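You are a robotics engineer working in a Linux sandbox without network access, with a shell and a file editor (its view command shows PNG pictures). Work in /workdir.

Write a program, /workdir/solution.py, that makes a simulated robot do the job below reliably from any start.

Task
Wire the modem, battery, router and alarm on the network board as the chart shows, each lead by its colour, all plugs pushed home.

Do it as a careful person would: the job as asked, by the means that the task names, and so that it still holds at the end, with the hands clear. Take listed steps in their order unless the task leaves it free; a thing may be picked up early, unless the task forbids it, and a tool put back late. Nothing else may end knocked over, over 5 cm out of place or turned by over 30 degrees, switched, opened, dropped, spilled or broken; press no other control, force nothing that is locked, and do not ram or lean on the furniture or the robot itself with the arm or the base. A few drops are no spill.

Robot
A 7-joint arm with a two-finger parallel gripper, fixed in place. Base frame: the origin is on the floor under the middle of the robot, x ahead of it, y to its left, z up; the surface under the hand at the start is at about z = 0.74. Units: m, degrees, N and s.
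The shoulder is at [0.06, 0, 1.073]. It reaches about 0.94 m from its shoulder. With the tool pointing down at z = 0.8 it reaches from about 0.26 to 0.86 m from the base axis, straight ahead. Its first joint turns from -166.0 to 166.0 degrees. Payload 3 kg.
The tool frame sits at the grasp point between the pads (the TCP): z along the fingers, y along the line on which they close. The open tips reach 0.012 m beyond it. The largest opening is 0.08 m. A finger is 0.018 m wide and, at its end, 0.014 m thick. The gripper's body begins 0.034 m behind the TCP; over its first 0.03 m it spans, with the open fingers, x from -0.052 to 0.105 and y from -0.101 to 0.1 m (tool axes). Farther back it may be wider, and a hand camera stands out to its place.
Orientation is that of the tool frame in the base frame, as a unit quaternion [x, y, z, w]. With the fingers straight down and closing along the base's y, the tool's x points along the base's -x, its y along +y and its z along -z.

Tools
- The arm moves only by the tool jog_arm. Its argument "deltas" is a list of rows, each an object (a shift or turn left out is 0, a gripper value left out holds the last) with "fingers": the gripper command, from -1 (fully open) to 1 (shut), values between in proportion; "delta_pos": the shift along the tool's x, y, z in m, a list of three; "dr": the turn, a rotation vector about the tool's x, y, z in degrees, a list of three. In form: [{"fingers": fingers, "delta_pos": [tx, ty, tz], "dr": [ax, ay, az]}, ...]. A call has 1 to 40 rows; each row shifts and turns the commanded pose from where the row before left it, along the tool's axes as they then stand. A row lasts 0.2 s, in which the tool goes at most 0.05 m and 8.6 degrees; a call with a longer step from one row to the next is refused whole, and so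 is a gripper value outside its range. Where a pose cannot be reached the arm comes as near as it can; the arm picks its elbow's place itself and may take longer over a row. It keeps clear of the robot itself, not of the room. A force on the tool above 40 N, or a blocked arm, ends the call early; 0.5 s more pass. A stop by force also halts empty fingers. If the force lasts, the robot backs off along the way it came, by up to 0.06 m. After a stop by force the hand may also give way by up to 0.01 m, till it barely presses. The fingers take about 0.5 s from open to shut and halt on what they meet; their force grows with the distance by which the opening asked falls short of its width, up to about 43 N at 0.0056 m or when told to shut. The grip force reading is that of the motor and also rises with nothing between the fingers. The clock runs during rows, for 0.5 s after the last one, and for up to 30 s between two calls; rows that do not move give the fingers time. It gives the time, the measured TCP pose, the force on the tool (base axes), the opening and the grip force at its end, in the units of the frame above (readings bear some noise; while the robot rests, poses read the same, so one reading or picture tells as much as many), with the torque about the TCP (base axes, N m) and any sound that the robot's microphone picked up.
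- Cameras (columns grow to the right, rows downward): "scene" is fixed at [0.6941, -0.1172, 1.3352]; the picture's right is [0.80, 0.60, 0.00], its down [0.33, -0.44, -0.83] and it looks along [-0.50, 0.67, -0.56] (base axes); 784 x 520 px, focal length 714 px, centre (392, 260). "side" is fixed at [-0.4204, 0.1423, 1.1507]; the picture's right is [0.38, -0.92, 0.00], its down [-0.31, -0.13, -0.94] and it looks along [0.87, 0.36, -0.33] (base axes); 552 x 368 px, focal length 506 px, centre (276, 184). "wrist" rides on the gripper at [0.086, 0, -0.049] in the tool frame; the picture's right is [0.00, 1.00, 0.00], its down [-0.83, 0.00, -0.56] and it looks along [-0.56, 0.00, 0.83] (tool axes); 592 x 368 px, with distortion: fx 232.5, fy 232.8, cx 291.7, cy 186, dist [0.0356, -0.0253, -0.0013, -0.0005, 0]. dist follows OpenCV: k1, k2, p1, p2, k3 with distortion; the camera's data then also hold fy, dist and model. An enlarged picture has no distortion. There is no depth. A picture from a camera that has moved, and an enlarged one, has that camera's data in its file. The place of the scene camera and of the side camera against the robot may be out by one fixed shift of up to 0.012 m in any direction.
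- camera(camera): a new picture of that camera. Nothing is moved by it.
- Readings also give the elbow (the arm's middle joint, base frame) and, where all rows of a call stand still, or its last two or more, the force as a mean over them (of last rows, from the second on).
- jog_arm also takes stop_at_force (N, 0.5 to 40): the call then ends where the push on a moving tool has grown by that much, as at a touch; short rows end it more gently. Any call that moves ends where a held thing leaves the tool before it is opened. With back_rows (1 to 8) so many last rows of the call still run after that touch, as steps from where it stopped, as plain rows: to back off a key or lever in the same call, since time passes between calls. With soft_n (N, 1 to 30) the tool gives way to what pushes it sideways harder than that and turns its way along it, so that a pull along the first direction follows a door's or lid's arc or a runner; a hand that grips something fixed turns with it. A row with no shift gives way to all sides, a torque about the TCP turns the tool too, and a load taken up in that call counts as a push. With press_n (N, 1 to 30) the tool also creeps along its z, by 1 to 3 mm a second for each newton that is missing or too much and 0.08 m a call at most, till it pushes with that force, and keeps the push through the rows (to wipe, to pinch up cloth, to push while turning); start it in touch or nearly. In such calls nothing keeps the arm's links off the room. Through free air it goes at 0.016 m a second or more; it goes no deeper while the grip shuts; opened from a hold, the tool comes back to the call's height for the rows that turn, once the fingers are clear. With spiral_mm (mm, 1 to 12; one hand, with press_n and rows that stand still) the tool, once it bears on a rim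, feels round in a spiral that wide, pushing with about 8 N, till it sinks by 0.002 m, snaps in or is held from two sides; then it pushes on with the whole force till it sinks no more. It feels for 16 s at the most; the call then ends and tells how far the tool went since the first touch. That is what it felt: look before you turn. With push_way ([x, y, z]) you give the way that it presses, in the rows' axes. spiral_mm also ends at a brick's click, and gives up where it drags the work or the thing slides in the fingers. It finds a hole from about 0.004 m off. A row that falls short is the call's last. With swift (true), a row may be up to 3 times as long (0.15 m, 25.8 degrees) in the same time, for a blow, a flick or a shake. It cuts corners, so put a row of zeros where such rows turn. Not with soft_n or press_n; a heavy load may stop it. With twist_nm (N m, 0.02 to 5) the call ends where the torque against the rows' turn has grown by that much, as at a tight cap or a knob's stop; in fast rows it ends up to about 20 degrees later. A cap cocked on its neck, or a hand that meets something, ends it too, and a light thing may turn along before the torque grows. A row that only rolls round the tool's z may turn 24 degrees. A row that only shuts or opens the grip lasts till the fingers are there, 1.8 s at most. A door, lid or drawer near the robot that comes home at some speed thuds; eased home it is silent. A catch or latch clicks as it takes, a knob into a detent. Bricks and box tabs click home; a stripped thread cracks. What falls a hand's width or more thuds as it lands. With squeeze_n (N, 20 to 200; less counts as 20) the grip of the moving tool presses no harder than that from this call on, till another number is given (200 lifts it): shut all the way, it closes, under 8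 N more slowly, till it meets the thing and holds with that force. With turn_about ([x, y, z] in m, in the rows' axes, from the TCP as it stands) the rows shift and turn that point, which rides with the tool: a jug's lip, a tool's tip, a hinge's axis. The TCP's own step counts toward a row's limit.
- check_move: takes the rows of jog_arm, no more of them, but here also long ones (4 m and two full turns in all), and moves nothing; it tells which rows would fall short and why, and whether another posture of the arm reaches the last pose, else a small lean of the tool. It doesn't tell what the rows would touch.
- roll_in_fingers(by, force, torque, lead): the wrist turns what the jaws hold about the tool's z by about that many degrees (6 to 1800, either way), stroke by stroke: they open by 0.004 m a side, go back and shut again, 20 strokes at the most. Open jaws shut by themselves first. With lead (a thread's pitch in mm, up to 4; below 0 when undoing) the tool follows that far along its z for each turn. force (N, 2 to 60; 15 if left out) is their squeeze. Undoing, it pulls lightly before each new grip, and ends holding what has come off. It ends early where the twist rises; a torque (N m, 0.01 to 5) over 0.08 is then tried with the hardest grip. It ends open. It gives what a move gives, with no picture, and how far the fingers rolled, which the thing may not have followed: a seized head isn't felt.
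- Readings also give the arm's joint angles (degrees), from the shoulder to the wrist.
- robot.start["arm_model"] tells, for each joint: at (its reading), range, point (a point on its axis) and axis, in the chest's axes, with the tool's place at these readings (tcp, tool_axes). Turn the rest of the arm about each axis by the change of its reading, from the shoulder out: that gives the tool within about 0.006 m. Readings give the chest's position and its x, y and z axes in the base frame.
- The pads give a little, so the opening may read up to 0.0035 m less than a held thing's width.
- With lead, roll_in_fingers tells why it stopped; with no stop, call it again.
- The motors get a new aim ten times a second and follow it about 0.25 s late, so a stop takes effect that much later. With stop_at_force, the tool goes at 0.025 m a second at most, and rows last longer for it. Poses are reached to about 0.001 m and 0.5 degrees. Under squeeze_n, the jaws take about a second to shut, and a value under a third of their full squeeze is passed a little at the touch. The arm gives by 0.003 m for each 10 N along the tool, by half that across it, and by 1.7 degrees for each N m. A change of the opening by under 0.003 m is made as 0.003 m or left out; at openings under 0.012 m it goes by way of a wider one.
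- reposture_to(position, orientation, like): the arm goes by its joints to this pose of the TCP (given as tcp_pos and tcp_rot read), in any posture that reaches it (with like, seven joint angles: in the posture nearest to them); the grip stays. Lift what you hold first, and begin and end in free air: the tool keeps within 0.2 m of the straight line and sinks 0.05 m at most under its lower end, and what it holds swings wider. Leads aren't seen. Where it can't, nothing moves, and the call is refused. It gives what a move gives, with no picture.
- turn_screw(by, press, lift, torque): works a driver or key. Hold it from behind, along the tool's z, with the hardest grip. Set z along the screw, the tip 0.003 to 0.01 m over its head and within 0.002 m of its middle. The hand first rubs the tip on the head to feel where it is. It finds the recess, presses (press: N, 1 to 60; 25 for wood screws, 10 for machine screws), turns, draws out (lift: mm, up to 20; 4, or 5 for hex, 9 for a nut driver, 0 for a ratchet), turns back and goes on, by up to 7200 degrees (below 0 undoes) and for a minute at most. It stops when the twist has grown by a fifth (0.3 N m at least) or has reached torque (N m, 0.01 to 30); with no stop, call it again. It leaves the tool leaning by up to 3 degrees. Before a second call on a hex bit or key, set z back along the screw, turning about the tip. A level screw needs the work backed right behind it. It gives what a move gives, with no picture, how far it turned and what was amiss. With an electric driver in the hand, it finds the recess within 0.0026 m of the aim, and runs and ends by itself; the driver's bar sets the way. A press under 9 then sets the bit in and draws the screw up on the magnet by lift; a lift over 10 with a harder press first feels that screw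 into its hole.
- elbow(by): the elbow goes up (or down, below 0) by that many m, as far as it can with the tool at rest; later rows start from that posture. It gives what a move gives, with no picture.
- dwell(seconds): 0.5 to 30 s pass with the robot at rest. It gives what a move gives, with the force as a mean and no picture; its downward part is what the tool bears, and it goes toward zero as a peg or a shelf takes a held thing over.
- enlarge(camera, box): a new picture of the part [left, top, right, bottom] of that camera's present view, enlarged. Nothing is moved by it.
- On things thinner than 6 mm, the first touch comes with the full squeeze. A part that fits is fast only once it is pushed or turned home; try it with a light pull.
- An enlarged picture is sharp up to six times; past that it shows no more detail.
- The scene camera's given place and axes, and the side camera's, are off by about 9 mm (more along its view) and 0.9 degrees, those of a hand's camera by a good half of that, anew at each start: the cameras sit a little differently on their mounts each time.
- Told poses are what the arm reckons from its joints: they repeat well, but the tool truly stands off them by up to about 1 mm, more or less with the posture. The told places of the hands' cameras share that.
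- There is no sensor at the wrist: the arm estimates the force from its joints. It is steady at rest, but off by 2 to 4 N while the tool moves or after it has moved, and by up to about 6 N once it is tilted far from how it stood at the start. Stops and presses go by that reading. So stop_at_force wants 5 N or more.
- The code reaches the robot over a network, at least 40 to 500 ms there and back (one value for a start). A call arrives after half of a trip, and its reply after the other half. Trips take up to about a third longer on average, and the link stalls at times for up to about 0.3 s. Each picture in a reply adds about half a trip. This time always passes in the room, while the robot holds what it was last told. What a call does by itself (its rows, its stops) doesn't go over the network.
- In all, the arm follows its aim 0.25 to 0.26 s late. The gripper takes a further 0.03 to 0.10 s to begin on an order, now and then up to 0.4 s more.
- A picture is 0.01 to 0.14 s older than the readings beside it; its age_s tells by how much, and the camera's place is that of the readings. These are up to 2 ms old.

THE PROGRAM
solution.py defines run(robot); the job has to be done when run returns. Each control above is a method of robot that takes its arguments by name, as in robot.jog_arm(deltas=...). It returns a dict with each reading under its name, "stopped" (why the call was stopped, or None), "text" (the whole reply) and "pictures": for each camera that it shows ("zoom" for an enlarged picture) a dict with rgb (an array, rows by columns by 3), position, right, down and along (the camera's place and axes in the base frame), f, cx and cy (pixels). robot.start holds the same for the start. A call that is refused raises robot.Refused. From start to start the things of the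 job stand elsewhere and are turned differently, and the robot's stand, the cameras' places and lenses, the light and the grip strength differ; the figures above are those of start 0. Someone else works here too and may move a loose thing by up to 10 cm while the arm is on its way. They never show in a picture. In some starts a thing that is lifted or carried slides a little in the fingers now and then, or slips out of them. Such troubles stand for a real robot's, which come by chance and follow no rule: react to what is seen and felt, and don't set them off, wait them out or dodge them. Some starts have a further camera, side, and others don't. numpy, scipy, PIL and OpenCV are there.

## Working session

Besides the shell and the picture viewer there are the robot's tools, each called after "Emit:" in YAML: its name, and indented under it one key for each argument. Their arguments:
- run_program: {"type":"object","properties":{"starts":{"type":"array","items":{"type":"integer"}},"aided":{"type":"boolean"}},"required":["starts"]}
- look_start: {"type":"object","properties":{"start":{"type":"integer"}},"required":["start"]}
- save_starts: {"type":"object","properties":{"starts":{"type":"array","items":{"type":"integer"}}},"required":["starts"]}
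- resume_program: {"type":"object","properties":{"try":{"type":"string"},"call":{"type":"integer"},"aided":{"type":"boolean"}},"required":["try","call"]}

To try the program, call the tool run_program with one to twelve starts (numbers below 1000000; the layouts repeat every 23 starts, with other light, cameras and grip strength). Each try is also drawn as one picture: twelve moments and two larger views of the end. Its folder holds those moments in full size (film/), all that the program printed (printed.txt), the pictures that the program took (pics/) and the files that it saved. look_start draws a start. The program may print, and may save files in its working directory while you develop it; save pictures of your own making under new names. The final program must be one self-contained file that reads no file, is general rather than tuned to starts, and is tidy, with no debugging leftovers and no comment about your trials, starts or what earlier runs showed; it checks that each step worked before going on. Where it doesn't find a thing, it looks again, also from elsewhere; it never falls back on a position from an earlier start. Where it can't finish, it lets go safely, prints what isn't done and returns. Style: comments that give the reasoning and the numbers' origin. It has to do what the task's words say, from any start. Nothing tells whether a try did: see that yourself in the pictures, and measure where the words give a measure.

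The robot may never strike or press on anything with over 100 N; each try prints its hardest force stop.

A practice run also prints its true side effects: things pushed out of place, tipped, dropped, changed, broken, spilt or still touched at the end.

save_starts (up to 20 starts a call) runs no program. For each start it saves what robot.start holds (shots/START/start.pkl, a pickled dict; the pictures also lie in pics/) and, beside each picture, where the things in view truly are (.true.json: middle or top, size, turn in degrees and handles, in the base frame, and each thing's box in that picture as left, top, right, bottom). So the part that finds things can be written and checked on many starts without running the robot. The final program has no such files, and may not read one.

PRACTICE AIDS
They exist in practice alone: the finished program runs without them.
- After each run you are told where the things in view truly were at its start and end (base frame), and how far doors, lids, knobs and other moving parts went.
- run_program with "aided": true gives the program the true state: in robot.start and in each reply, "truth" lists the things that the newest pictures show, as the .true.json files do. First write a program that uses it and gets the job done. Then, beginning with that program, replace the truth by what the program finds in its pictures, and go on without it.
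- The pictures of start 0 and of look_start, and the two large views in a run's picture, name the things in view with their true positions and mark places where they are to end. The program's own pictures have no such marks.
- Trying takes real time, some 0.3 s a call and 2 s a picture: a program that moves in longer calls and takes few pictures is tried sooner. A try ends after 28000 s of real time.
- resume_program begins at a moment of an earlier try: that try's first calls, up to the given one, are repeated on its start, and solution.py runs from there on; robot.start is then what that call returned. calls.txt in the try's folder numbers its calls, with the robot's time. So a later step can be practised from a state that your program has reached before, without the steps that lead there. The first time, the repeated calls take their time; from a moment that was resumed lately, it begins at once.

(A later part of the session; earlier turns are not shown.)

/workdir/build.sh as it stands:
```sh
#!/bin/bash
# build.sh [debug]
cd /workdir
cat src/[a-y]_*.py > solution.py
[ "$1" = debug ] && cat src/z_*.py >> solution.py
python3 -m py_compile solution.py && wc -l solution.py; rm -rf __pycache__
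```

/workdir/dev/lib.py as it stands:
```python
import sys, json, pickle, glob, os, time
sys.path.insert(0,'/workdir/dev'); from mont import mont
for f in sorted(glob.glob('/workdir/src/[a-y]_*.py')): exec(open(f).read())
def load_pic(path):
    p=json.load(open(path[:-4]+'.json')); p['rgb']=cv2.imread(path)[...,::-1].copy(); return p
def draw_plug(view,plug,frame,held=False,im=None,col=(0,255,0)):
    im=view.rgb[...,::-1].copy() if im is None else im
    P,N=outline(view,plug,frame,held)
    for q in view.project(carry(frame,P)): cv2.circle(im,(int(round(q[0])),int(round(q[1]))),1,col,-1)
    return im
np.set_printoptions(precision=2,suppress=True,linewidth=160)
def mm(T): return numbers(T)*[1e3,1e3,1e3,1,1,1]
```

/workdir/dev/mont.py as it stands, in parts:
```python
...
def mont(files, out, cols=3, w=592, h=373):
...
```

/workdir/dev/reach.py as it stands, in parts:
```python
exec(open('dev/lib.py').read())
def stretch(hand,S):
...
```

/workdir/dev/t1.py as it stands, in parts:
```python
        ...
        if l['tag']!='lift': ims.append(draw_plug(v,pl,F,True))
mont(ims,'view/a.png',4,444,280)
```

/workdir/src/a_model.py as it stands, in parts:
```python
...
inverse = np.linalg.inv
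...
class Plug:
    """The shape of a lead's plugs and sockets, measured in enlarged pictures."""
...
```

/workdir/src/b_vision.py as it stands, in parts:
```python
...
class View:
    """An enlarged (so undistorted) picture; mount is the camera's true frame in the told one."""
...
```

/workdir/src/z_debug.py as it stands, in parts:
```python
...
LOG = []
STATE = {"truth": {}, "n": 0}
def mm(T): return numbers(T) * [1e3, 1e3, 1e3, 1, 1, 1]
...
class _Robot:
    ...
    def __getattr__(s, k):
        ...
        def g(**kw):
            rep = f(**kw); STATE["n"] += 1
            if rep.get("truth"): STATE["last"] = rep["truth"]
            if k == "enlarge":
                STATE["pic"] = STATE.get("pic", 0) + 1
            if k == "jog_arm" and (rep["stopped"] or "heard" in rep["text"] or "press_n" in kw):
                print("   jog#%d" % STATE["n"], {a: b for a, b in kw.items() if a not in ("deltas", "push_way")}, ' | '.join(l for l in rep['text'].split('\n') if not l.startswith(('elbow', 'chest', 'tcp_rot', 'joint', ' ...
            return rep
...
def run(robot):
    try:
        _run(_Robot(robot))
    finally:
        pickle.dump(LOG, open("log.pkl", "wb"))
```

Emit:
run_program:
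  starts: [0]
  aided: true

```text
start 0: the program ran to its end; ended at 346 s after 216 calls; force stops 0; side effects: none; picture: runs/006_start0/film.png
truly, at the start (base frame, m): red lead middle [0.293, 0.502, 0.754]; red network plug middle [0.029, 0.5, 0.758], turned 90.0 degrees; red network plug middle [0.556, 0.503, 0.758], turned -90.0 degrees; black lead middle [0.213, 0.453, 0.754]; black power plug middle [0.076, 0.453, 0.758], turned 90.0 degrees; black power plug middle [0.35, 0.454, 0.758], turned -90.0 degrees; blue lead middle [0.353, 0.406, 0.755]; blue network plug middle [0.165, 0.405, 0.758], turned 90.0 degrees; blue network plug middle [0.542, 0.407, 0.758], turned -90.0 degrees; white lead middle [0.273, 0.358, 0.754]; white power plug middle [0.127, 0.357, 0.758], turned 90.0 degrees; white power plug middle [0.42, 0.359, 0.758], turned -90.0 degrees; network board middle [0.293, 0.497, 0.766], turned 0.0 degrees
truly, at the end (base frame, m): red lead middle [0.191, 0.431, 0.758]; red network plug middle [0.011, 0.534, 0.773], turned 0.0 degrees; red network plug middle [0.369, 0.535, 0.773], turned 0.0 degrees; black lead middle [0.116, 0.459, 0.765]; black power plug middle [0.063, 0.531, 0.773], turned 1.0 degrees; black power plug middle [0.154, 0.533, 0.773], turned 0.0 degrees; blue lead middle [0.492, 0.435, 0.762]; blue network plug middle [0.439, 0.535, 0.773], turned 0.0 degrees; blue network plug middle [0.557, 0.535, 0.773], turned 0.0 degrees; white lead middle [0.261, 0.454, 0.763]; white power plug middle [0.21, 0.533, 0.773], turned 0.0 degrees; white power plug middle [0.299, 0.533, 0.773], turned 0.0 degrees; network board middle [0.292, 0.501, 0.766], turned 0.0 degrees
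 [0.0001, 0.0118, 0.0003] | heard: snap | stopped in row 5: it sank and bears again, or is held from two sides; the commanded pose is now the measured one STOP
   fit pic[79] held=True [558.4 533.1 774.5  90.3   0.2   0.6] d=[-1.5 -1.4  0.8  0.1  0.1 -0.2] q=0.89 ERR [-0.4 -1.4  1.5] dh 0.3 tilt 89 guessERR [1.1 0.  0.7]
plug_in call#187 t=299.5 ['blue', 'router LAN']
   board pic80 [292.6 548.3 751.6  -0.1] score 0.91 ([0.292, 0.501, 0.766], 0.0)
   spot pic[81, 82] [(0.95, [-38.0, -153.0, 180.0]), (0.61, [279.0, -1.0, 90.0])]
take call#192 t=304.2 ['blue', 0]
   spot pic[83] [(0.75, [0.0, 1.0, 180.0])]
   fit pic[83] held=False [256.4 387.8 758.5 185.5  -4.   -1. ] d=[-1.2  2.4  1.   5.5 -4.  -1. ] q=1.00 ERR [-0.9 -0.7  0.5] dh 1.5 tilt 90 guessERR [ 0.  -3.2 -0.7]
   fit pic[83, 84] held=False [256.3 387.5 759.  184.6   1.6  -0.6] d=[ 0.1  0.3  0.5 -0.9  5.6  0.5] q=0.98 ERR [-0.8 -0.3  1. ] dh 0.6 tilt 90 guessERR [-0.9 -0.6  0.6]
   jog#199 {'stop_at_force': 8} time_s: 319.8 | tcp_pos: [0.2584, 0.3869, 0.7683] | force: [0.6, -0.2, 2.7] | finger_gap: 0.0229 | stopped in row 4: the force on the tool changed by as much as was asked; the commanded pose now lies on the row's line, as far along as the tool got STOP
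insert call#200 t=321.1 ['blue', 'router LAN']
   fit pic[85] held=True [255.4 386.7 758.9 185.8   0.   -3.8] d=[ 1.  -0.1 -0.1  0.8 -0.1 -3.2] q=0.89 ERR [ 0.  -0.5 -0. ] dh -0.2 tilt 91 guessERR [-0.9 -0.5  0.1]
   fit pic[86] held=True [419.2 510.9 816.   90.5   0.9  -3.6] d=[ 3.3 -1.3 -0.7  0.4  0.6 -3.4] q=0.89 ERR [ 2.4 -1.3 -1. ] dh 0.5 tilt 91 guessERR [-0.9  0.1 -0.2]
   sockets pic[87] n=1 [293.1 545.7 751.6   0.2] d=[ 0.4  3.3  0.  -0. ] miss 0.00 ['router LAN']
   fit pic[88] held=True [442.  517.3 773.7  90.6   0.8  -2.8] d=[ 1.9 -1.3 -0.1  0.9  0.7 -2.5] q=0.89 ERR [ 0.8 -1.  -0.2] dh 0.6 tilt 91 guessERR [-1.1  0.3 -0.1]
   jog#208 {'press_n': 20, 'spiral_mm': 4} time_s: 336.2 | tcp_pos: [0.4391, 0.5306, 0.7827] | force: [1.0, -1.4, 0.1] | mean force: [-0.26, -9.16, 1.97] | finger_gap: 0.0139 | the tool went since the first touch: [-0.0021, 0.0133, 0.0008] | heard: snap | stopped in row 5: it sank and bears again, or is held from two sides; the commanded pose is now the measured one STOP
   fit pic[89] held=True [440.3 533.6 773.6  90.3   0.1  -0.7] d=[ 1.3 -1.2  0.3  0.4 -0.1 -2.1] q=0.89 ERR [ 0.1 -1.3  0.6] dh 0.3 tilt 89 guessERR [-1.2 -0.1  0.3]
   board pic90 [292.3 548.1 751.6  -0.1] score 0.91 ([0.292, 0.501, 0.766], 0.0)
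```

```bash
cd /workdir; cut -c1-330 runs/006_start0/printed.txt
```

```text
   board pic1 [300.8 547.5 752.    0.3] score 0.91 ([0.293, 0.497, 0.766], 0.0)
   board pic2 [299.4 547.5 752.    0.1] score 0.92 ([0.293, 0.497, 0.766], 0.0)
   sockets pic[3, 4, 5, 6, 7, 8, 9] n=28 [293.5 541.6 751.6   0.4] d=[-5.9 -5.9 -0.4  0.3] miss 0.28 [  4.7  -1.6 -11.2  -0.2   0.3   0.1]
plug_in call#19 t=30.3 ['black', 'modem POWER']
   board pic10 [292.6 544.5 751.6   0.4] score 0.93 ([0.293, 0.497, 0.766], 0.0)
   spot pic[11, 12] [(0.94, [-219.0, -88.0, 180.0]), (0.89, [56.0, -88.0, 0.0]), (0.48, [397.0, -36.0, -10.0]), (0.32, [-189.0, -90.0, -10.0])]
take call#24 t=34.2 ['black', 0]
   spot pic[13] [(0.95, [1.0, 1.0, 180.0])]
   fit pic[13] held=False [ 76.8 455.3 756.2 182.4   1.3  -1.3] d=[-0.6 -2.1 -1.3  2.4  1.3 -1.3] q=0.98 ERR [-0.9 -2.3 -1.7] dh 2.4 tilt 90 guessERR [-0.1 -0.2 -0.4]
   fit pic[13, 14] held=False [ 77.  452.7 758.7 180.5  -3.8   1. ] d=[-0.1  2.6  2.4 -1.8 -5.1  2.3] q=0.99 ERR [-1.   0.3  0.7] dh 0.5 tilt 90 guessERR [-0.7 -2.1 -1.9]
insert call#32 t=51.0 ['black', 'modem POWER']
   fit pic[15] held=True [ 73.3 453.4 756.5 180.1  -0.   -1.7] d=[ 3.7 -0.1 -2.1 -0.3 -0.3 -2.7] q=0.90 ERR [ 2.7 -0.4 -1.5] dh 0.1 tilt 90 guessERR [-1.  -0.4  0.8]
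   fit pic[16] held=True [ 86.5 507.4 820.9  90.1  -0.3   5.1] d=[-2.7 -0.9  3.1 -0.1 -0.3  4.8] q=0.78 ERR [-3.9 -0.5  2.6] dh 0.1 tilt 90 guessERR [-1.   0.4 -0.3]
   sockets pic[17] n=3 [293.4 541.5 751.6   0.4] d=[-0.2 -0.1  0.  -0. ] miss 0.17 ['modem LAN', 'modem POWER', 'battery OUT A']
   fit pic[18] held=True [ 65.3 512.5 775.2  90.2   0.1   5.4] d=[-0.9 -1.   1.6 -0.1  0.1  5.1] q=0.78 ERR [-1.7 -1.2  2. ] dh 0.2 tilt 90 guessERR [-0.7 -0.3  0.6]
   jog#40 {'press_n': 20, 'spiral_mm': 4} time_s: 65.4 | tcp_pos: [0.0629, 0.5282, 0.7803] | force: [1.0, 1.6, -0.5] | mean force: [-1.34, -8.59, 0.84] | finger_gap: 0.0109 | the tool went since the first touch: [-0.0005, 0.0094, 0.0002] | heard: snap | stopped in row 5: it sank and bears again, or is held from two sides; the co
   fit pic[19] held=True [ 63.8 527.4 775.6  90.   -0.    7. ] d=[-1.8 -0.9  2.2 -0.4  0.1  6. ] q=0.83 ERR [-2.9 -0.8  2.2] dh 0.0 tilt 90 guessERR [-0.9  0.1  0.2]
plug_in call#43 t=68.8 ['black', 'battery OUT A']
   board pic20 [292.3 546.1 751.6   0.1] score 0.94 ([0.292, 0.498, 0.766], 0.0)
   spot pic[21, 22] [(0.88, [-19.0, -120.0, 0.0]), (0.49, [398.0, -36.0, -10.0]), (0.42, [-92.0, -131.0, 0.0]), (0.42, [-132.0, -123.0, 170.0]), (0.42, [-238.0, -1.0, 90.0])]
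take call#48 t=72.9 ['black', 0]
   spot pic[23] [(0.91, [-1.0, 0.0, 0.0])]
   fit pic[23] held=False [274.7 420.2 759.9 -11.   -1.7 -10.6] d=[  0.6  -1.2   2.3 -11.   -1.7 -10.6] q=0.95 ERR [ 1.3 -1.7  1.6] dh -13.0 tilt 90 guessERR [ 0.2 -0.6 -0.5]
   fit pic[23, 24] held=False [275.  421.9 758.4   1.5  -9.8   0.3] d=[-0.3  1.8 -1.4 13.6 -5.7 10.3] q=0.95 ERR [ 1.  -0.2  0.4] dh -0.5 tilt 90 guessERR [ 0.6 -2.1  1.5]
   jog#55 {'stop_at_force': 8} time_s: 88.0 | tcp_pos: [0.2738, 0.4211, 0.7681] | force: [0.2, 0.7, 2.4] | finger_gap: 0.0201 | stopped in row 4: the force on the tool changed by as much as was asked; the commanded pose now lies on the row's line, as far along as the tool got STOP
insert call#56 t=89.3 ['black', 'battery OUT A']
   fit pic[25] held=True [278.  421.1 757.2   1.2  -0.2  -1.7] d=[ 3.   0.1 -1.2 -0.4  0.2 -2. ] q=0.93 ERR [ 3.9  0.1 -1.9] dh 0.2 tilt 91 guessERR [ 1.  -0.  -0.6]
   fit pic[26] held=True [178.7 512.1 815.9  89.8   0.7  -4.7] d=[ 2.3 -1.3 -2.  -0.4  0.6 -4.4] q=0.97 ERR [ 3.9 -0.7 -2.4] dh -0.2 tilt 91 guessERR [ 1.7  0.6 -0.2]
   sockets pic[27] n=2 [292.8 543.  751.6   0.2] d=[-0.5  1.5  0.  -0.2] miss 0.05 ['battery OUT A', 'battery OUT B']
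   fit pic[28] held=True [156.3 519.5 770.7  89.8   0.4  -5.2] d=[ 3.2 -1.4 -2.3 -0.2  0.1 -4.9] q=0.95 ERR [ 4.3 -1.3 -2.7] dh -0.2 tilt 91 guessERR [ 1.3  0.1 -0.1]
   jog#64 {'press_n': 20, 'spiral_mm': 4} time_s: 103.4 | tcp_pos: [0.1539, 0.5305, 0.7825] | force: [-1.6, -3.1, 1.4] | mean force: [-1.29, -8.93, 0.96] | finger_gap: 0.0109 | the tool went since the first touch: [0.0, 0.0075, 0.0004] | heard: snap | stopped in row 5: it sank and bears again, or is held from two sides; the comm
   fit pic[29] held=True [155.2 535.1 770.3  90.    0.7  -1.9] d=[ 3.7 -1.4 -2.4 -0.2  0.3 -3.2] q=0.93 ERR [ 5.  -1.2 -2.8] dh -0.0 tilt 90 guessERR [ 1.4  0.2 -0.3]
plug_in call#67 t=106.9 ['white', 'battery OUT B']
   board pic30 [292.6 545.8 751.6   0.2] score 0.94 ([0.292, 0.498, 0.766], 0.0)
   spot pic[31, 32] [(0.97, [-167.0, -184.0, 180.0]), (0.96, [130.0, -184.0, 0.0]), (0.36, [-137.0, -185.0, -10.0]), (0.35, [100.0, -183.0, 170.0]), (0.35, [-50.0, -178.0, 0.0])]
take call#72 t=110.8 ['white', 0]
   spot pic[33] [(0.7, [1.0, 3.0, 180.0])]
   fit pic[33] held=False [126.9 359.5 758.2 181.1  -4.   -0.8] d=[ 0.5  2.   0.6  1.1 -4.  -0.8] q=0.97 ERR [-0.9 -0.5  0.1] dh 1.1 tilt 90 guessERR [-1.5 -2.4 -0.6]
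   fit pic[33, 34] held=False [126.9 358.9 758.8 179.7  -0.9   0.5] d=[-0.   0.6  0.7 -1.4  3.1  1.4] q=0.98 ERR [-1.   0.1  0.8] dh -0.3 tilt 90 guessERR [-0.9 -0.5  0.1]
insert call#80 t=127.3 ['white', 'battery OUT B']
   fit pic[35] held=True [125.  358.8 757.6 180.2   0.   -4.8] d=[ 1.9 -0.2 -1.2  0.5  0.  -5.3] q=0.92 ERR [ 0.9  0.2 -0.5] dh 0.2 tilt 90 guessERR [-0.9  0.4  0.9]
   fit pic[36] held=True [234.3 513.8 820.2  90.8  -1.1 -22.3] d=[  2.2  -1.3   2.6   0.3  -1.  -22.3] q=0.63 ERR [ 1.9 -1.3  2.6] dh -0.2 tilt 91 guessERR [-1.1  0.   1.1]
   sockets pic[37] n=2 [293.2 543.  751.6   0.2] d=[ 0.4 -0.1  0.  -0. ] miss 0.13 ['battery OUT B', 'router POWER']
   fit pic[38] held=True [212.7 519.3 771.6  91.2   0.1  -5.3] d=[ 3.8 -1.2 -1.7  0.6  0.2 -5.4] q=0.98 ERR [ 2.2 -0.7 -1.7] dh 0.2 tilt 91 guessERR [-1.4  0.5  0.4]
   jog#88 {'press_n': 20, 'spiral_mm': 4} time_s: 141.2 | tcp_pos: [0.21, 0.5282, 0.7809] | force: [1.2, -0.1, -0.3] | mean force: [-0.96, -9.2, 2.36] | finger_gap: 0.0109 | the tool went since the first touch: [-0.0002, 0.0072, 0.0005] | heard: snap | stopped in row 5: it sank and bears again, or is held from two sides; the com
   fit pic[39] held=True [211.3 532.5 772.1  90.5   0.5  -4.5] d=[ 3.5 -1.4 -1.6  0.4  0.2 -5.9] q=0.98 ERR [ 2.4 -1.3 -1.1] dh 0.5 tilt 89 guessERR [-0.9  0.1  0.8]
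plug_in call#91 t=145.1 ['white', 'router POWER']
   board pic40 [292.2 546.  751.6   0.2] score 0.93 ([0.292, 0.498, 0.766], 0.0)
   spot pic[41, 42] [(0.83, [129.0, -182.0, -10.0]), (0.8, [-87.0, -10.0, 260.0]), (0.39, [-82.0, -48.0, 280.0]), (0.33, [-64.0, -80.0, -60.0]), (0.31, [99.0, -178.0, 180.0])]
take call#96 t=148.9 ['white', 0]
   spot pic[43] [(0.71, [-2.0, 2.0, -10.0])]
   fit pic[43] held=False [420.3 360.8 758.3 -13.   -1.6   2.8] d=[ 0.  -2.6  0.7 -3.  -1.6  2.8] q=0.97 ERR [1.3 0.1 0.4] dh 3.0 tilt 90 guessERR [ 1.2  2.7 -0.3]
   fit pic[43, 44] held=False [420.4 360.8 758.3 -16.   -2.6  -0.6] d=[ 0.1  0.1 -0.  -3.1 -0.9 -3.3] q=0.98 ERR [1.4 0.2 0.3] dh -0.0 tilt 90 guessERR [1.3 0.1 0.3]
insert call#104 t=165.5 ['white', 'router POWER']
   fit pic[45] held=True [420.3 362.2 759.3 -15.6   0.7  -3.1] d=[-0.5  0.8  1.   0.2  0.5 -2.5] q=0.93 ERR [1.2 0.6 0.2] dh -0.6 tilt 91 guessERR [ 1.7 -0.3 -0.8]
   fit pic[46] held=True [278.9 510.5 822.   89.5  -0.4 -12.9] d=[ -2.   -1.2   4.1  -0.3  -0.3 -12.8] q=0.62 ERR [ 0.4 -1.   4. ] dh -0.5 tilt 91 guessERR [ 1.5  0.3 -0.5]
   sockets pic[47] n=2 [292.9 543.3 751.6   0.1] d=[-0.4  0.3  0.  -0. ] miss 0.09 ['router POWER', 'router WAN']
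   fit pic[48] held=True [300.1 515.  775.3  90.2   0.1  -2. ] d=[-2.2 -1.2  1.3 -0.2  0.2 -1.9] q=1.00 ERR [ 0.  -1.1  1.3] dh 0.2 tilt 91 guessERR [ 2.2  0.1 -0. ]
   jog#112 {'press_n': 20, 'spiral_mm': 4} time_s: 180.5 | tcp_pos: [0.2991, 0.53, 0.7809] | force: [0.1, -0.4, -0.1] | mean force: [-1.43, -8.32, 0.91] | finger_gap: 0.0109 | the tool went since the first touch: [0.0, 0.0067, 0.0003] | heard: snap | stopped in row 5: it sank and bears again, or is held from two sides; the comma
   fit pic[49] held=True [300.3 529.8 774.4  90.    0.8  -0.2] d=[-2.  -1.2  1.5 -0.3  0.5 -1.3] q=0.98 ERR [-0.2 -1.2  1.5] dh -0.0 tilt 89 guessERR [ 1.8 -0.  -0.1]
plug_in call#115 t=184.2 ['red', 'modem LAN']
   board pic50 [292.2 545.6 751.6   0.2] score 0.92 ([0.292, 0.498, 0.766], 0.0)
   spot pic[51, 52] [(0.99, [266.0, -39.0, 0.0]), (0.92, [-266.0, -39.0, 180.0])]
take call#120 t=188.0 ['red', 0]
   spot pic[53] [(0.97, [3.0, 1.0, 180.0])]
   fit pic[53] held=False [ 31.3 503.6 757.9 180.6  -2.9  -0.4] d=[-1.4  1.   0.4  0.6 -2.9 -0.4] q=1.00 ERR [-0.8 -0.6 -0.1] dh 0.6 tilt 90 guessERR [ 0.5 -1.7 -0.5]
   fit pic[53, 54] held=False [ 31.3 502.7 758.9 180.    0.2   0. ] d=[ 0.   0.8  1.  -0.6  3.1  0.4] q=1.00 ERR [-0.8  0.3  0.9] dh 0.0 tilt 90 guessERR [-0.8 -0.6 -0. ]
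insert call#128 t=205.4 ['red', 'modem LAN']
   fit pic[55] held=True [ 28.3 503.6 758.5 179.3   1.4   3.9] d=[ 3.1 -0.2 -0.3 -0.8  1.2  3.9] q=0.68 ERR [ 2.3  0.4 -0.4] dh 0.3 tilt 91 guessERR [-0.8  0.5 -0.2]
   fit pic[56] held=True [ 35.2 511.  818.8  90.3   0.8  -2.7] d=[ 1.9 -1.3  0.3  0.1  0.8 -2.7] q=0.89 ERR [ 0.5 -1.2 -0.1] dh 0.3 tilt 91 guessERR [-1.4  0.1 -0.4]
   sockets pic[57] n=1 [292.9 543.  751.6   0.1] d=[ 0.  -0.3  0.   0. ] miss 0.00 ['modem LAN']
   fit pic[58] held=True [ 13.3 515.  774.4  90.3   0.7  -2.7] d=[ 1.7 -1.4 -0.1 -0.   0.7 -2.8] q=0.89 ERR [ 0.5 -1.3 -0.5] dh 0.3 tilt 91 guessERR [-1.3  0.1 -0.4]
   jog#136 {'press_n': 20, 'spiral_mm': 4} time_s: 219.6 | tcp_pos: [0.0108, 0.531, 0.7815] | force: [0.0, -0.7, -0.7] | mean force: [-0.07, -8.42, 0.92] | finger_gap: 0.0139 | the tool went since the first touch: [-0.0006, 0.0113, 0.0003] | heard: snap | stopped in row 5: it sank and bears again, or is held from two sides; the 
   fit pic[59] held=True [ 11.8 533.3 773.5  89.8   0.3  -0.1] d=[ 1.6 -1.   0.1 -0.1  0.4 -1.3] q=0.89 ERR [ 0.8 -0.8  0.5] dh -0.2 tilt 89 guessERR [-0.8  0.2  0.4]
plug_in call#139 t=223.3 ['red', 'router WAN']
   board pic60 [292.3 546.7 751.6  -0.2] score 0.92 ([0.292, 0.5, 0.766], 0.0)
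   spot pic[61, 62] [(0.98, [188.0, -38.0, 10.0]), (0.8, [-294.0, -1.0, 270.0])]
take call#144 t=227.8 ['red', 0]
   spot pic[63] [(0.98, [-3.0, 0.0, 10.0])]
   fit pic[63] held=False [478.4 504.9 758.    9.1   2.   -0.5] d=[ 0.4 -0.6  0.5 -0.9  2.  -0.5] q=1.00 ERR [1.1 0.9 0. ] dh -0.9 tilt 90 guessERR [ 0.7  1.5 -0.5]
   fit pic[63, 64] held=False [478.5 504.2 758.8   9.4   0.1  -0.3] d=[-0.  -0.6  0.7  0.4 -1.8  0.2] q=1.00 ERR [1.1 0.3 0.8] dh -0.6 tilt 90 guessERR [1.1 0.9 0. ]
insert call#152 t=244.1 ['red', 'router WAN']
   fit pic[65] held=True [479.  504.9 758.8   9.2   0.2  -1.9] d=[ 0.6  0.1  0.1 -0.1 -0.1 -1.6] q=0.91 ERR [ 1.5 -0.1 -0.2] dh 0.2 tilt 90 guessERR [ 0.9 -0.2 -0.3]
   fit pic[66] held=True [349.  508.8 817.   89.8  -0.1  -1.5] d=[-0.8 -1.5 -0.2 -0.  -0.2 -1.4] q=0.91 ERR [ 1.3 -1.   0. ] dh -0.2 tilt 90 guessERR [2.  0.5 0.1]
   sockets pic[67] n=2 [292.4 543.5 751.6   0.2] d=[-0.5  0.5  0.   0. ] miss 0.10 ['router WAN', 'router LAN']
   fit pic[68] held=True [370.8 512.7 773.7  90.3  -0.1  -1.3] d=[-0.9 -1.2 -0.1 -0.2 -0.  -1.3] q=0.90 ERR [ 1.1 -0.8 -0.3] dh 0.3 tilt 90 guessERR [ 2.   0.4 -0.3]
   jog#160 {'press_n': 20, 'spiral_mm': 4} time_s: 257.9 | tcp_pos: [0.3686, 0.5319, 0.7808] | force: [-0.3, -1.1, -0.9] | mean force: [-0.61, -7.89, 1.93] | finger_gap: 0.0139 | the tool went since the first touch: [-0.0002, 0.0091, 0.0002] | heard: snap | stopped in row 5: it sank and bears again, or is held from two sides; th
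   fit pic[69] held=True [369.9 532.  773.4  89.9   0.    0.1] d=[-1.3 -1.3  0.1 -0.3 -0.1 -0.8] q=0.89 ERR [ 0.5 -0.9  0.4] dh -0.1 tilt 89 guessERR [1.8 0.4 0.3]
plug_in call#163 t=261.4 ['blue', 'alarm LAN']
   board pic70 [291.9 547.  751.6  -0.1] score 0.91 ([0.292, 0.5, 0.766], 0.0)
   spot pic[71, 72] [(0.95, [-130.0, -136.0, 180.0]), (0.91, [252.0, -135.0, 0.0])]
take call#168 t=265.1 ['blue', 0]
   spot pic[73] [(0.81, [-4.0, 1.0, 0.0])]
   fit pic[73] held=False [539.8 408.9 758.1  -0.6   2.6  -0.3] d=[-1.  -1.4  0.5 -0.6  2.6 -0.3] q=1.00 ERR [1.3 0.9 0.1] dh -0.6 tilt 90 guessERR [ 2.3  2.2 -0.5]
   fit pic[73, 74] held=False [539.9 408.2 758.8  -0.5  -0.3  -0.4] d=[ 0.1 -0.6  0.8  0.  -2.9 -0.2] q=1.00 ERR [1.4 0.2 0.8] dh -0.5 tilt 90 guessERR [1.3 0.9 0.1]
insert call#176 t=282.2 ['blue', 'alarm LAN']
   fit pic[75] held=True [540.  408.3 759.   -0.6   0.1  -0.8] d=[ 0.1  0.3  0.2  0.1  0.3 -0.3] q=0.89 ERR [1.5 0.3 1. ] dh -0.6 tilt 90 guessERR [ 1.4 -0.   0.8]
   fit pic[76] held=True [536.4 510.  816.6  89.9   0.5  -1.1] d=[ 0.1 -1.1 -1.   0.1  0.5 -1.2] q=0.90 ERR [ 1.5 -1.4 -0.4] dh -0.1 tilt 89 guessERR [ 1.4 -0.3  0.6]
   sockets pic[77] n=1 [292.7 542.4 751.6   0.2] d=[ 0.3 -1.2  0.   0. ] miss 0.00 ['alarm LAN']
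   fit pic[78] held=True [559.5 511.7 773.6  90.3   0.3   0.1] d=[-1.6 -1.3 -0.1  0.1  0.3 -0. ] q=0.89 ERR [ 0.1 -1.5  0.6] dh 0.3 tilt 89 guessERR [ 1.8 -0.2  0.7]
   jog#184 {'press_n': 20, 'spiral_mm': 4} time_s: 296.1 | tcp_pos: [0.557, 0.5332, 0.781] | force: [2.4, 1.7, -0.8] | mean force: [-1.35, -8.58, 1.99] | finger_gap: 0.0139 | the tool went since the first touch: [0.0001, 0.0118, 0.0003] | heard: snap | stopped in row 5: it sank and bears again, or is held from two sides; the com
   fit pic[79] held=True [558.4 533.1 774.5  90.3   0.2   0.6] d=[-1.5 -1.4  0.8  0.1  0.1 -0.2] q=0.89 ERR [-0.4 -1.4  1.5] dh 0.3 tilt 89 guessERR [1.1 0.  0.7]
plug_in call#187 t=299.5 ['blue', 'router LAN']
   board pic80 [292.6 548.3 751.6  -0.1] score 0.91 ([0.292, 0.501, 0.766], 0.0)
   spot pic[81, 82] [(0.95, [-38.0, -153.0, 180.0]), (0.61, [279.0, -1.0, 90.0])]
take call#192 t=304.2 ['blue', 0]
   spot pic[83] [(0.75, [0.0, 1.0, 180.0])]
   fit pic[83] held=False [256.4 387.8 758.5 185.5  -4.   -1. ] d=[-1.2  2.4  1.   5.5 -4.  -1. ] q=1.00 ERR [-0.9 -0.7  0.5] dh 1.5 tilt 90 guessERR [ 0.  -3.2 -0.7]
   fit pic[83, 84] held=False [256.3 387.5 759.  184.6   1.6  -0.6] d=[ 0.1  0.3  0.5 -0.9  5.6  0.5] q=0.98 ERR [-0.8 -0.3  1. ] dh 0.6 tilt 90 guessERR [-0.9 -0.6  0.6]
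   jog#199 {'stop_at_force': 8} time_s: 319.8 | tcp_pos: [0.2584, 0.3869, 0.7683] | force: [0.6, -0.2, 2.7] | finger_gap: 0.0229 | stopped in row 4: the force on the tool changed by as much as was asked; the commanded pose now lies on the row's line, as far along as the tool got STOP
insert call#200 t=321.1 ['blue', 'router LAN']
   fit pic[85] held=True [255.4 386.7 758.9 185.8   0.   -3.8] d=[ 1.  -0.1 -0.1  0.8 -0.1 -3.2] q=0.89 ERR [ 0.  -0.5 -0. ] dh -0.2 tilt 91 guessERR [-0.9 -0.5  0.1]
   fit pic[86] held=True [419.2 510.9 816.   90.5   0.9  -3.6] d=[ 3.3 -1.3 -0.7  0.4  0.6 -3.4] q=0.89 ERR [ 2.4 -1.3 -1. ] dh 0.5 tilt 91 guessERR [-0.9  0.1 -0.2]
   sockets pic[87] n=1 [293.1 545.7 751.6   0.2] d=[ 0.4  3.3  0.  -0. ] miss 0.00 ['router LAN']
   fit pic[88] held=True [442.  517.3 773.7  90.6   0.8  -2.8] d=[ 1.9 -1.3 -0.1  0.9  0.7 -2.5] q=0.89 ERR [ 0.8 -1.  -0.2] dh 0.6 tilt 91 guessERR [-1.1  0.3 -0.1]
   jog#208 {'press_n': 20, 'spiral_mm': 4} time_s: 336.2 | tcp_pos: [0.4391, 0.5306, 0.7827] | force: [1.0, -1.4, 0.1] | mean force: [-0.26, -9.16, 1.97] | finger_gap: 0.0139 | the tool went since the first touch: [-0.0021, 0.0133, 0.0008] | heard: snap | stopped in row 5: it sank and bears again, or is held from two sides; the 
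   fit pic[89] held=True [440.3 533.6 773.6  90.3   0.1  -0.7] d=[ 1.3 -1.2  0.3  0.4 -0.1 -2.1] q=0.89 ERR [ 0.1 -1.3  0.6] dh 0.3 tilt 89 guessERR [-1.2 -0.1  0.3]
   board pic90 [292.3 548.1 751.6  -0.1] score 0.91 ([0.292, 0.501, 0.766], 0.0)
```

View /workdir/runs/006_start0/film.png

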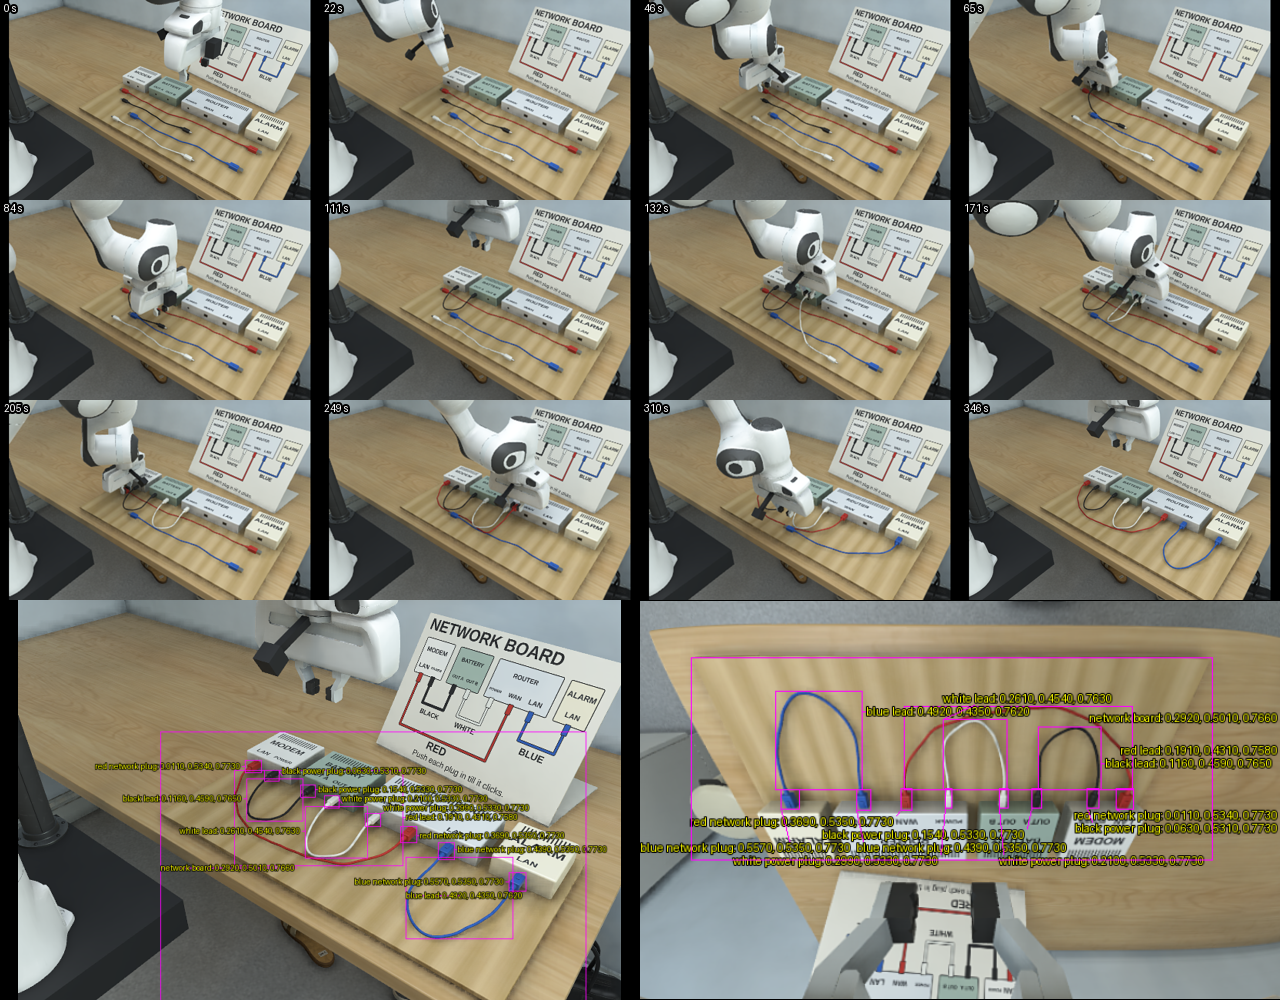

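```bash
cd /workdir; ls runs/006_start0/pics | head -5; ls runs/006_start0/pics | wc -l; sed -n 1,6p runs/006_start0/calls.txt | cut -c1-300; cat >> dev/lib.py <<'EOF'
def load_run(run):
    run=glob.glob(f'/workdir/runs/{int(run):03d}_*')[0]
    L=pickle.load(open(run+'/log.pkl','rb')); files=sorted(glob.glob(run+'/pics/*zoom*.png'))
    def view(n,frame):
        v=View(load_pic(files[n-1]),np.eye(4)); v.frame=frame; v.n=n; return v
    return L,view
EOF
cat > dev/showfit.py <<'EOF'
exec(open('dev/lib.py').read())
L,view=load_run(sys.argv[1]); want=set(map(int,sys.argv[3:])); ims=[]
for l in L:
    if l['kind']=='fit' and l['views'][-1][0] in want:
        v=view(*l['views'][-1]); im=draw_plug(v,Plug(l['colour']),l['F'],l['held']); cv2.putText(im,str(v.n),(4,20),0,0.7,(0,0,255),2); ims.append(im)
c=int(sys.argv[2]); mont(ims,'view/a.png',c,min(592,1776//c),min(373,1119//c))
EOF
python3 dev/showfit.py 6 3 15 16 18 35 36 38 55 56 58
```

```text
000_scene.json
000_scene.png
000_side.json
000_side.png
000_wrist.json
190
1 1.1 s jog_arm
2 4.2 s jog_arm
3 4.6 s enlarge
4 8.0 s jog_arm
5 8.4 s enlarge
6 11.2 s jog_arm
```

View /workdir/view/a.png

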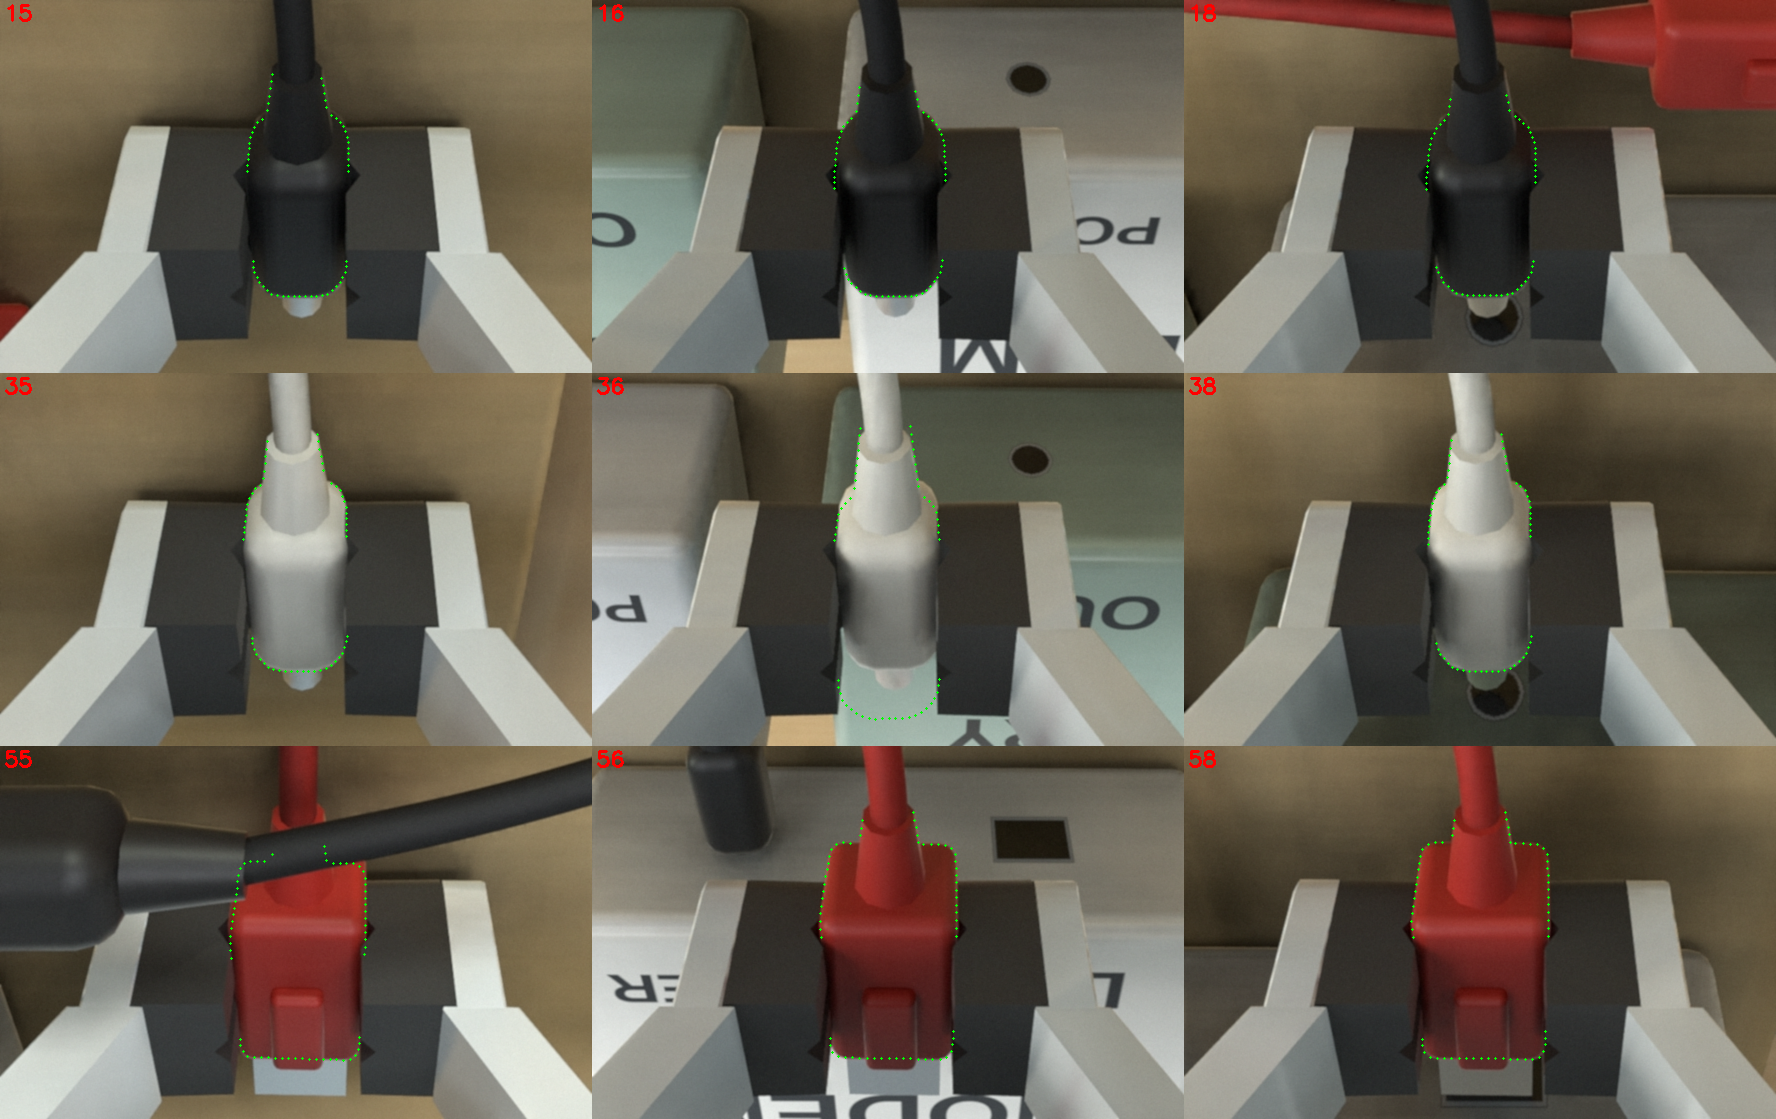

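```bash
cd /workdir; cat > dev/t3.py <<'EOF'
exec(open('dev/lib.py').read())
L,view=load_run(6)
for l in L:
    if l['kind']=='fit' and l['held']:
        n,fr=l['views'][0]; print(n, mm(l['guess'])[3].round(), (inverse(l['guess'])@fr)[:3,3]*1e3, (inverse(l['guess'])@fr)[:3,2].round(4)*57.3)
EOF
python3 dev/t3.py | head -12; cat runs/006_start0/pics/*015*json; python3 - <<'EOF'
s=open('/workdir/src/z_debug.py').read()
s=s.replace('''        pickle.dump(LOG, open("log.pkl", "wb"))''','''        pickle.dump(LOG, open("log.pkl", "wb"))
        print(("." * 99 + "\\n") * 21, end="")''')
s=s.replace('''            if k == "enlarge":
''','''            if "tcp_pos" in rep: STATE["reply"] = rep
            if k == "enlarge":
                LOG.append(dict(kind="pic", n=STATE.get("pic", 0) + 1, reply={a: b for a, b in STATE["reply"].items() if a != "pictures"}, truth=rep.get("truth")))
''')
open('/workdir/src/z_debug.py','w').write(s)
EOF
./build.sh debug
```

```text
15 180.0 [-96.36   4.57  63.52] [ 32.63   0.11 -47.1 ]
16 90.0 [-95.24   3.32  63.82] [ 32.57   0.09 -47.15]
18 90.0 [-95.13   3.58  63.32] [ 32.55   0.03 -47.16]
19 90.0 [-95.25   3.52  63.74] [ 32.49   0.07 -47.2 ]
25 2.0 [-93.84   4.75  67.1 ] [ 32.27   0.08 -47.35]
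26 90.0 [-94.97   3.38  66.85] [ 32.21   0.13 -47.39]
28 90.0 [-95.17   3.29  67.35] [ 32.2    0.06 -47.4 ]
29 90.0 [-95.01   3.15  67.01] [ 32.32   0.18 -47.31]
35 180.0 [-96.49   4.45  64.45] [ 32.47   0.1  -47.21]
36 90.0 [-94.8    3.23  64.05] [ 32.34   0.1  -47.3 ]
38 91.0 [-94.5    3.48  64.26] [ 32.34   0.04 -47.3 ]
39 90.0 [-94.9    3.31  64.19] [ 32.46   0.07 -47.22]
820 solution.pycat: 'runs/006_start0/pics/*015*json': No such file or directory
```

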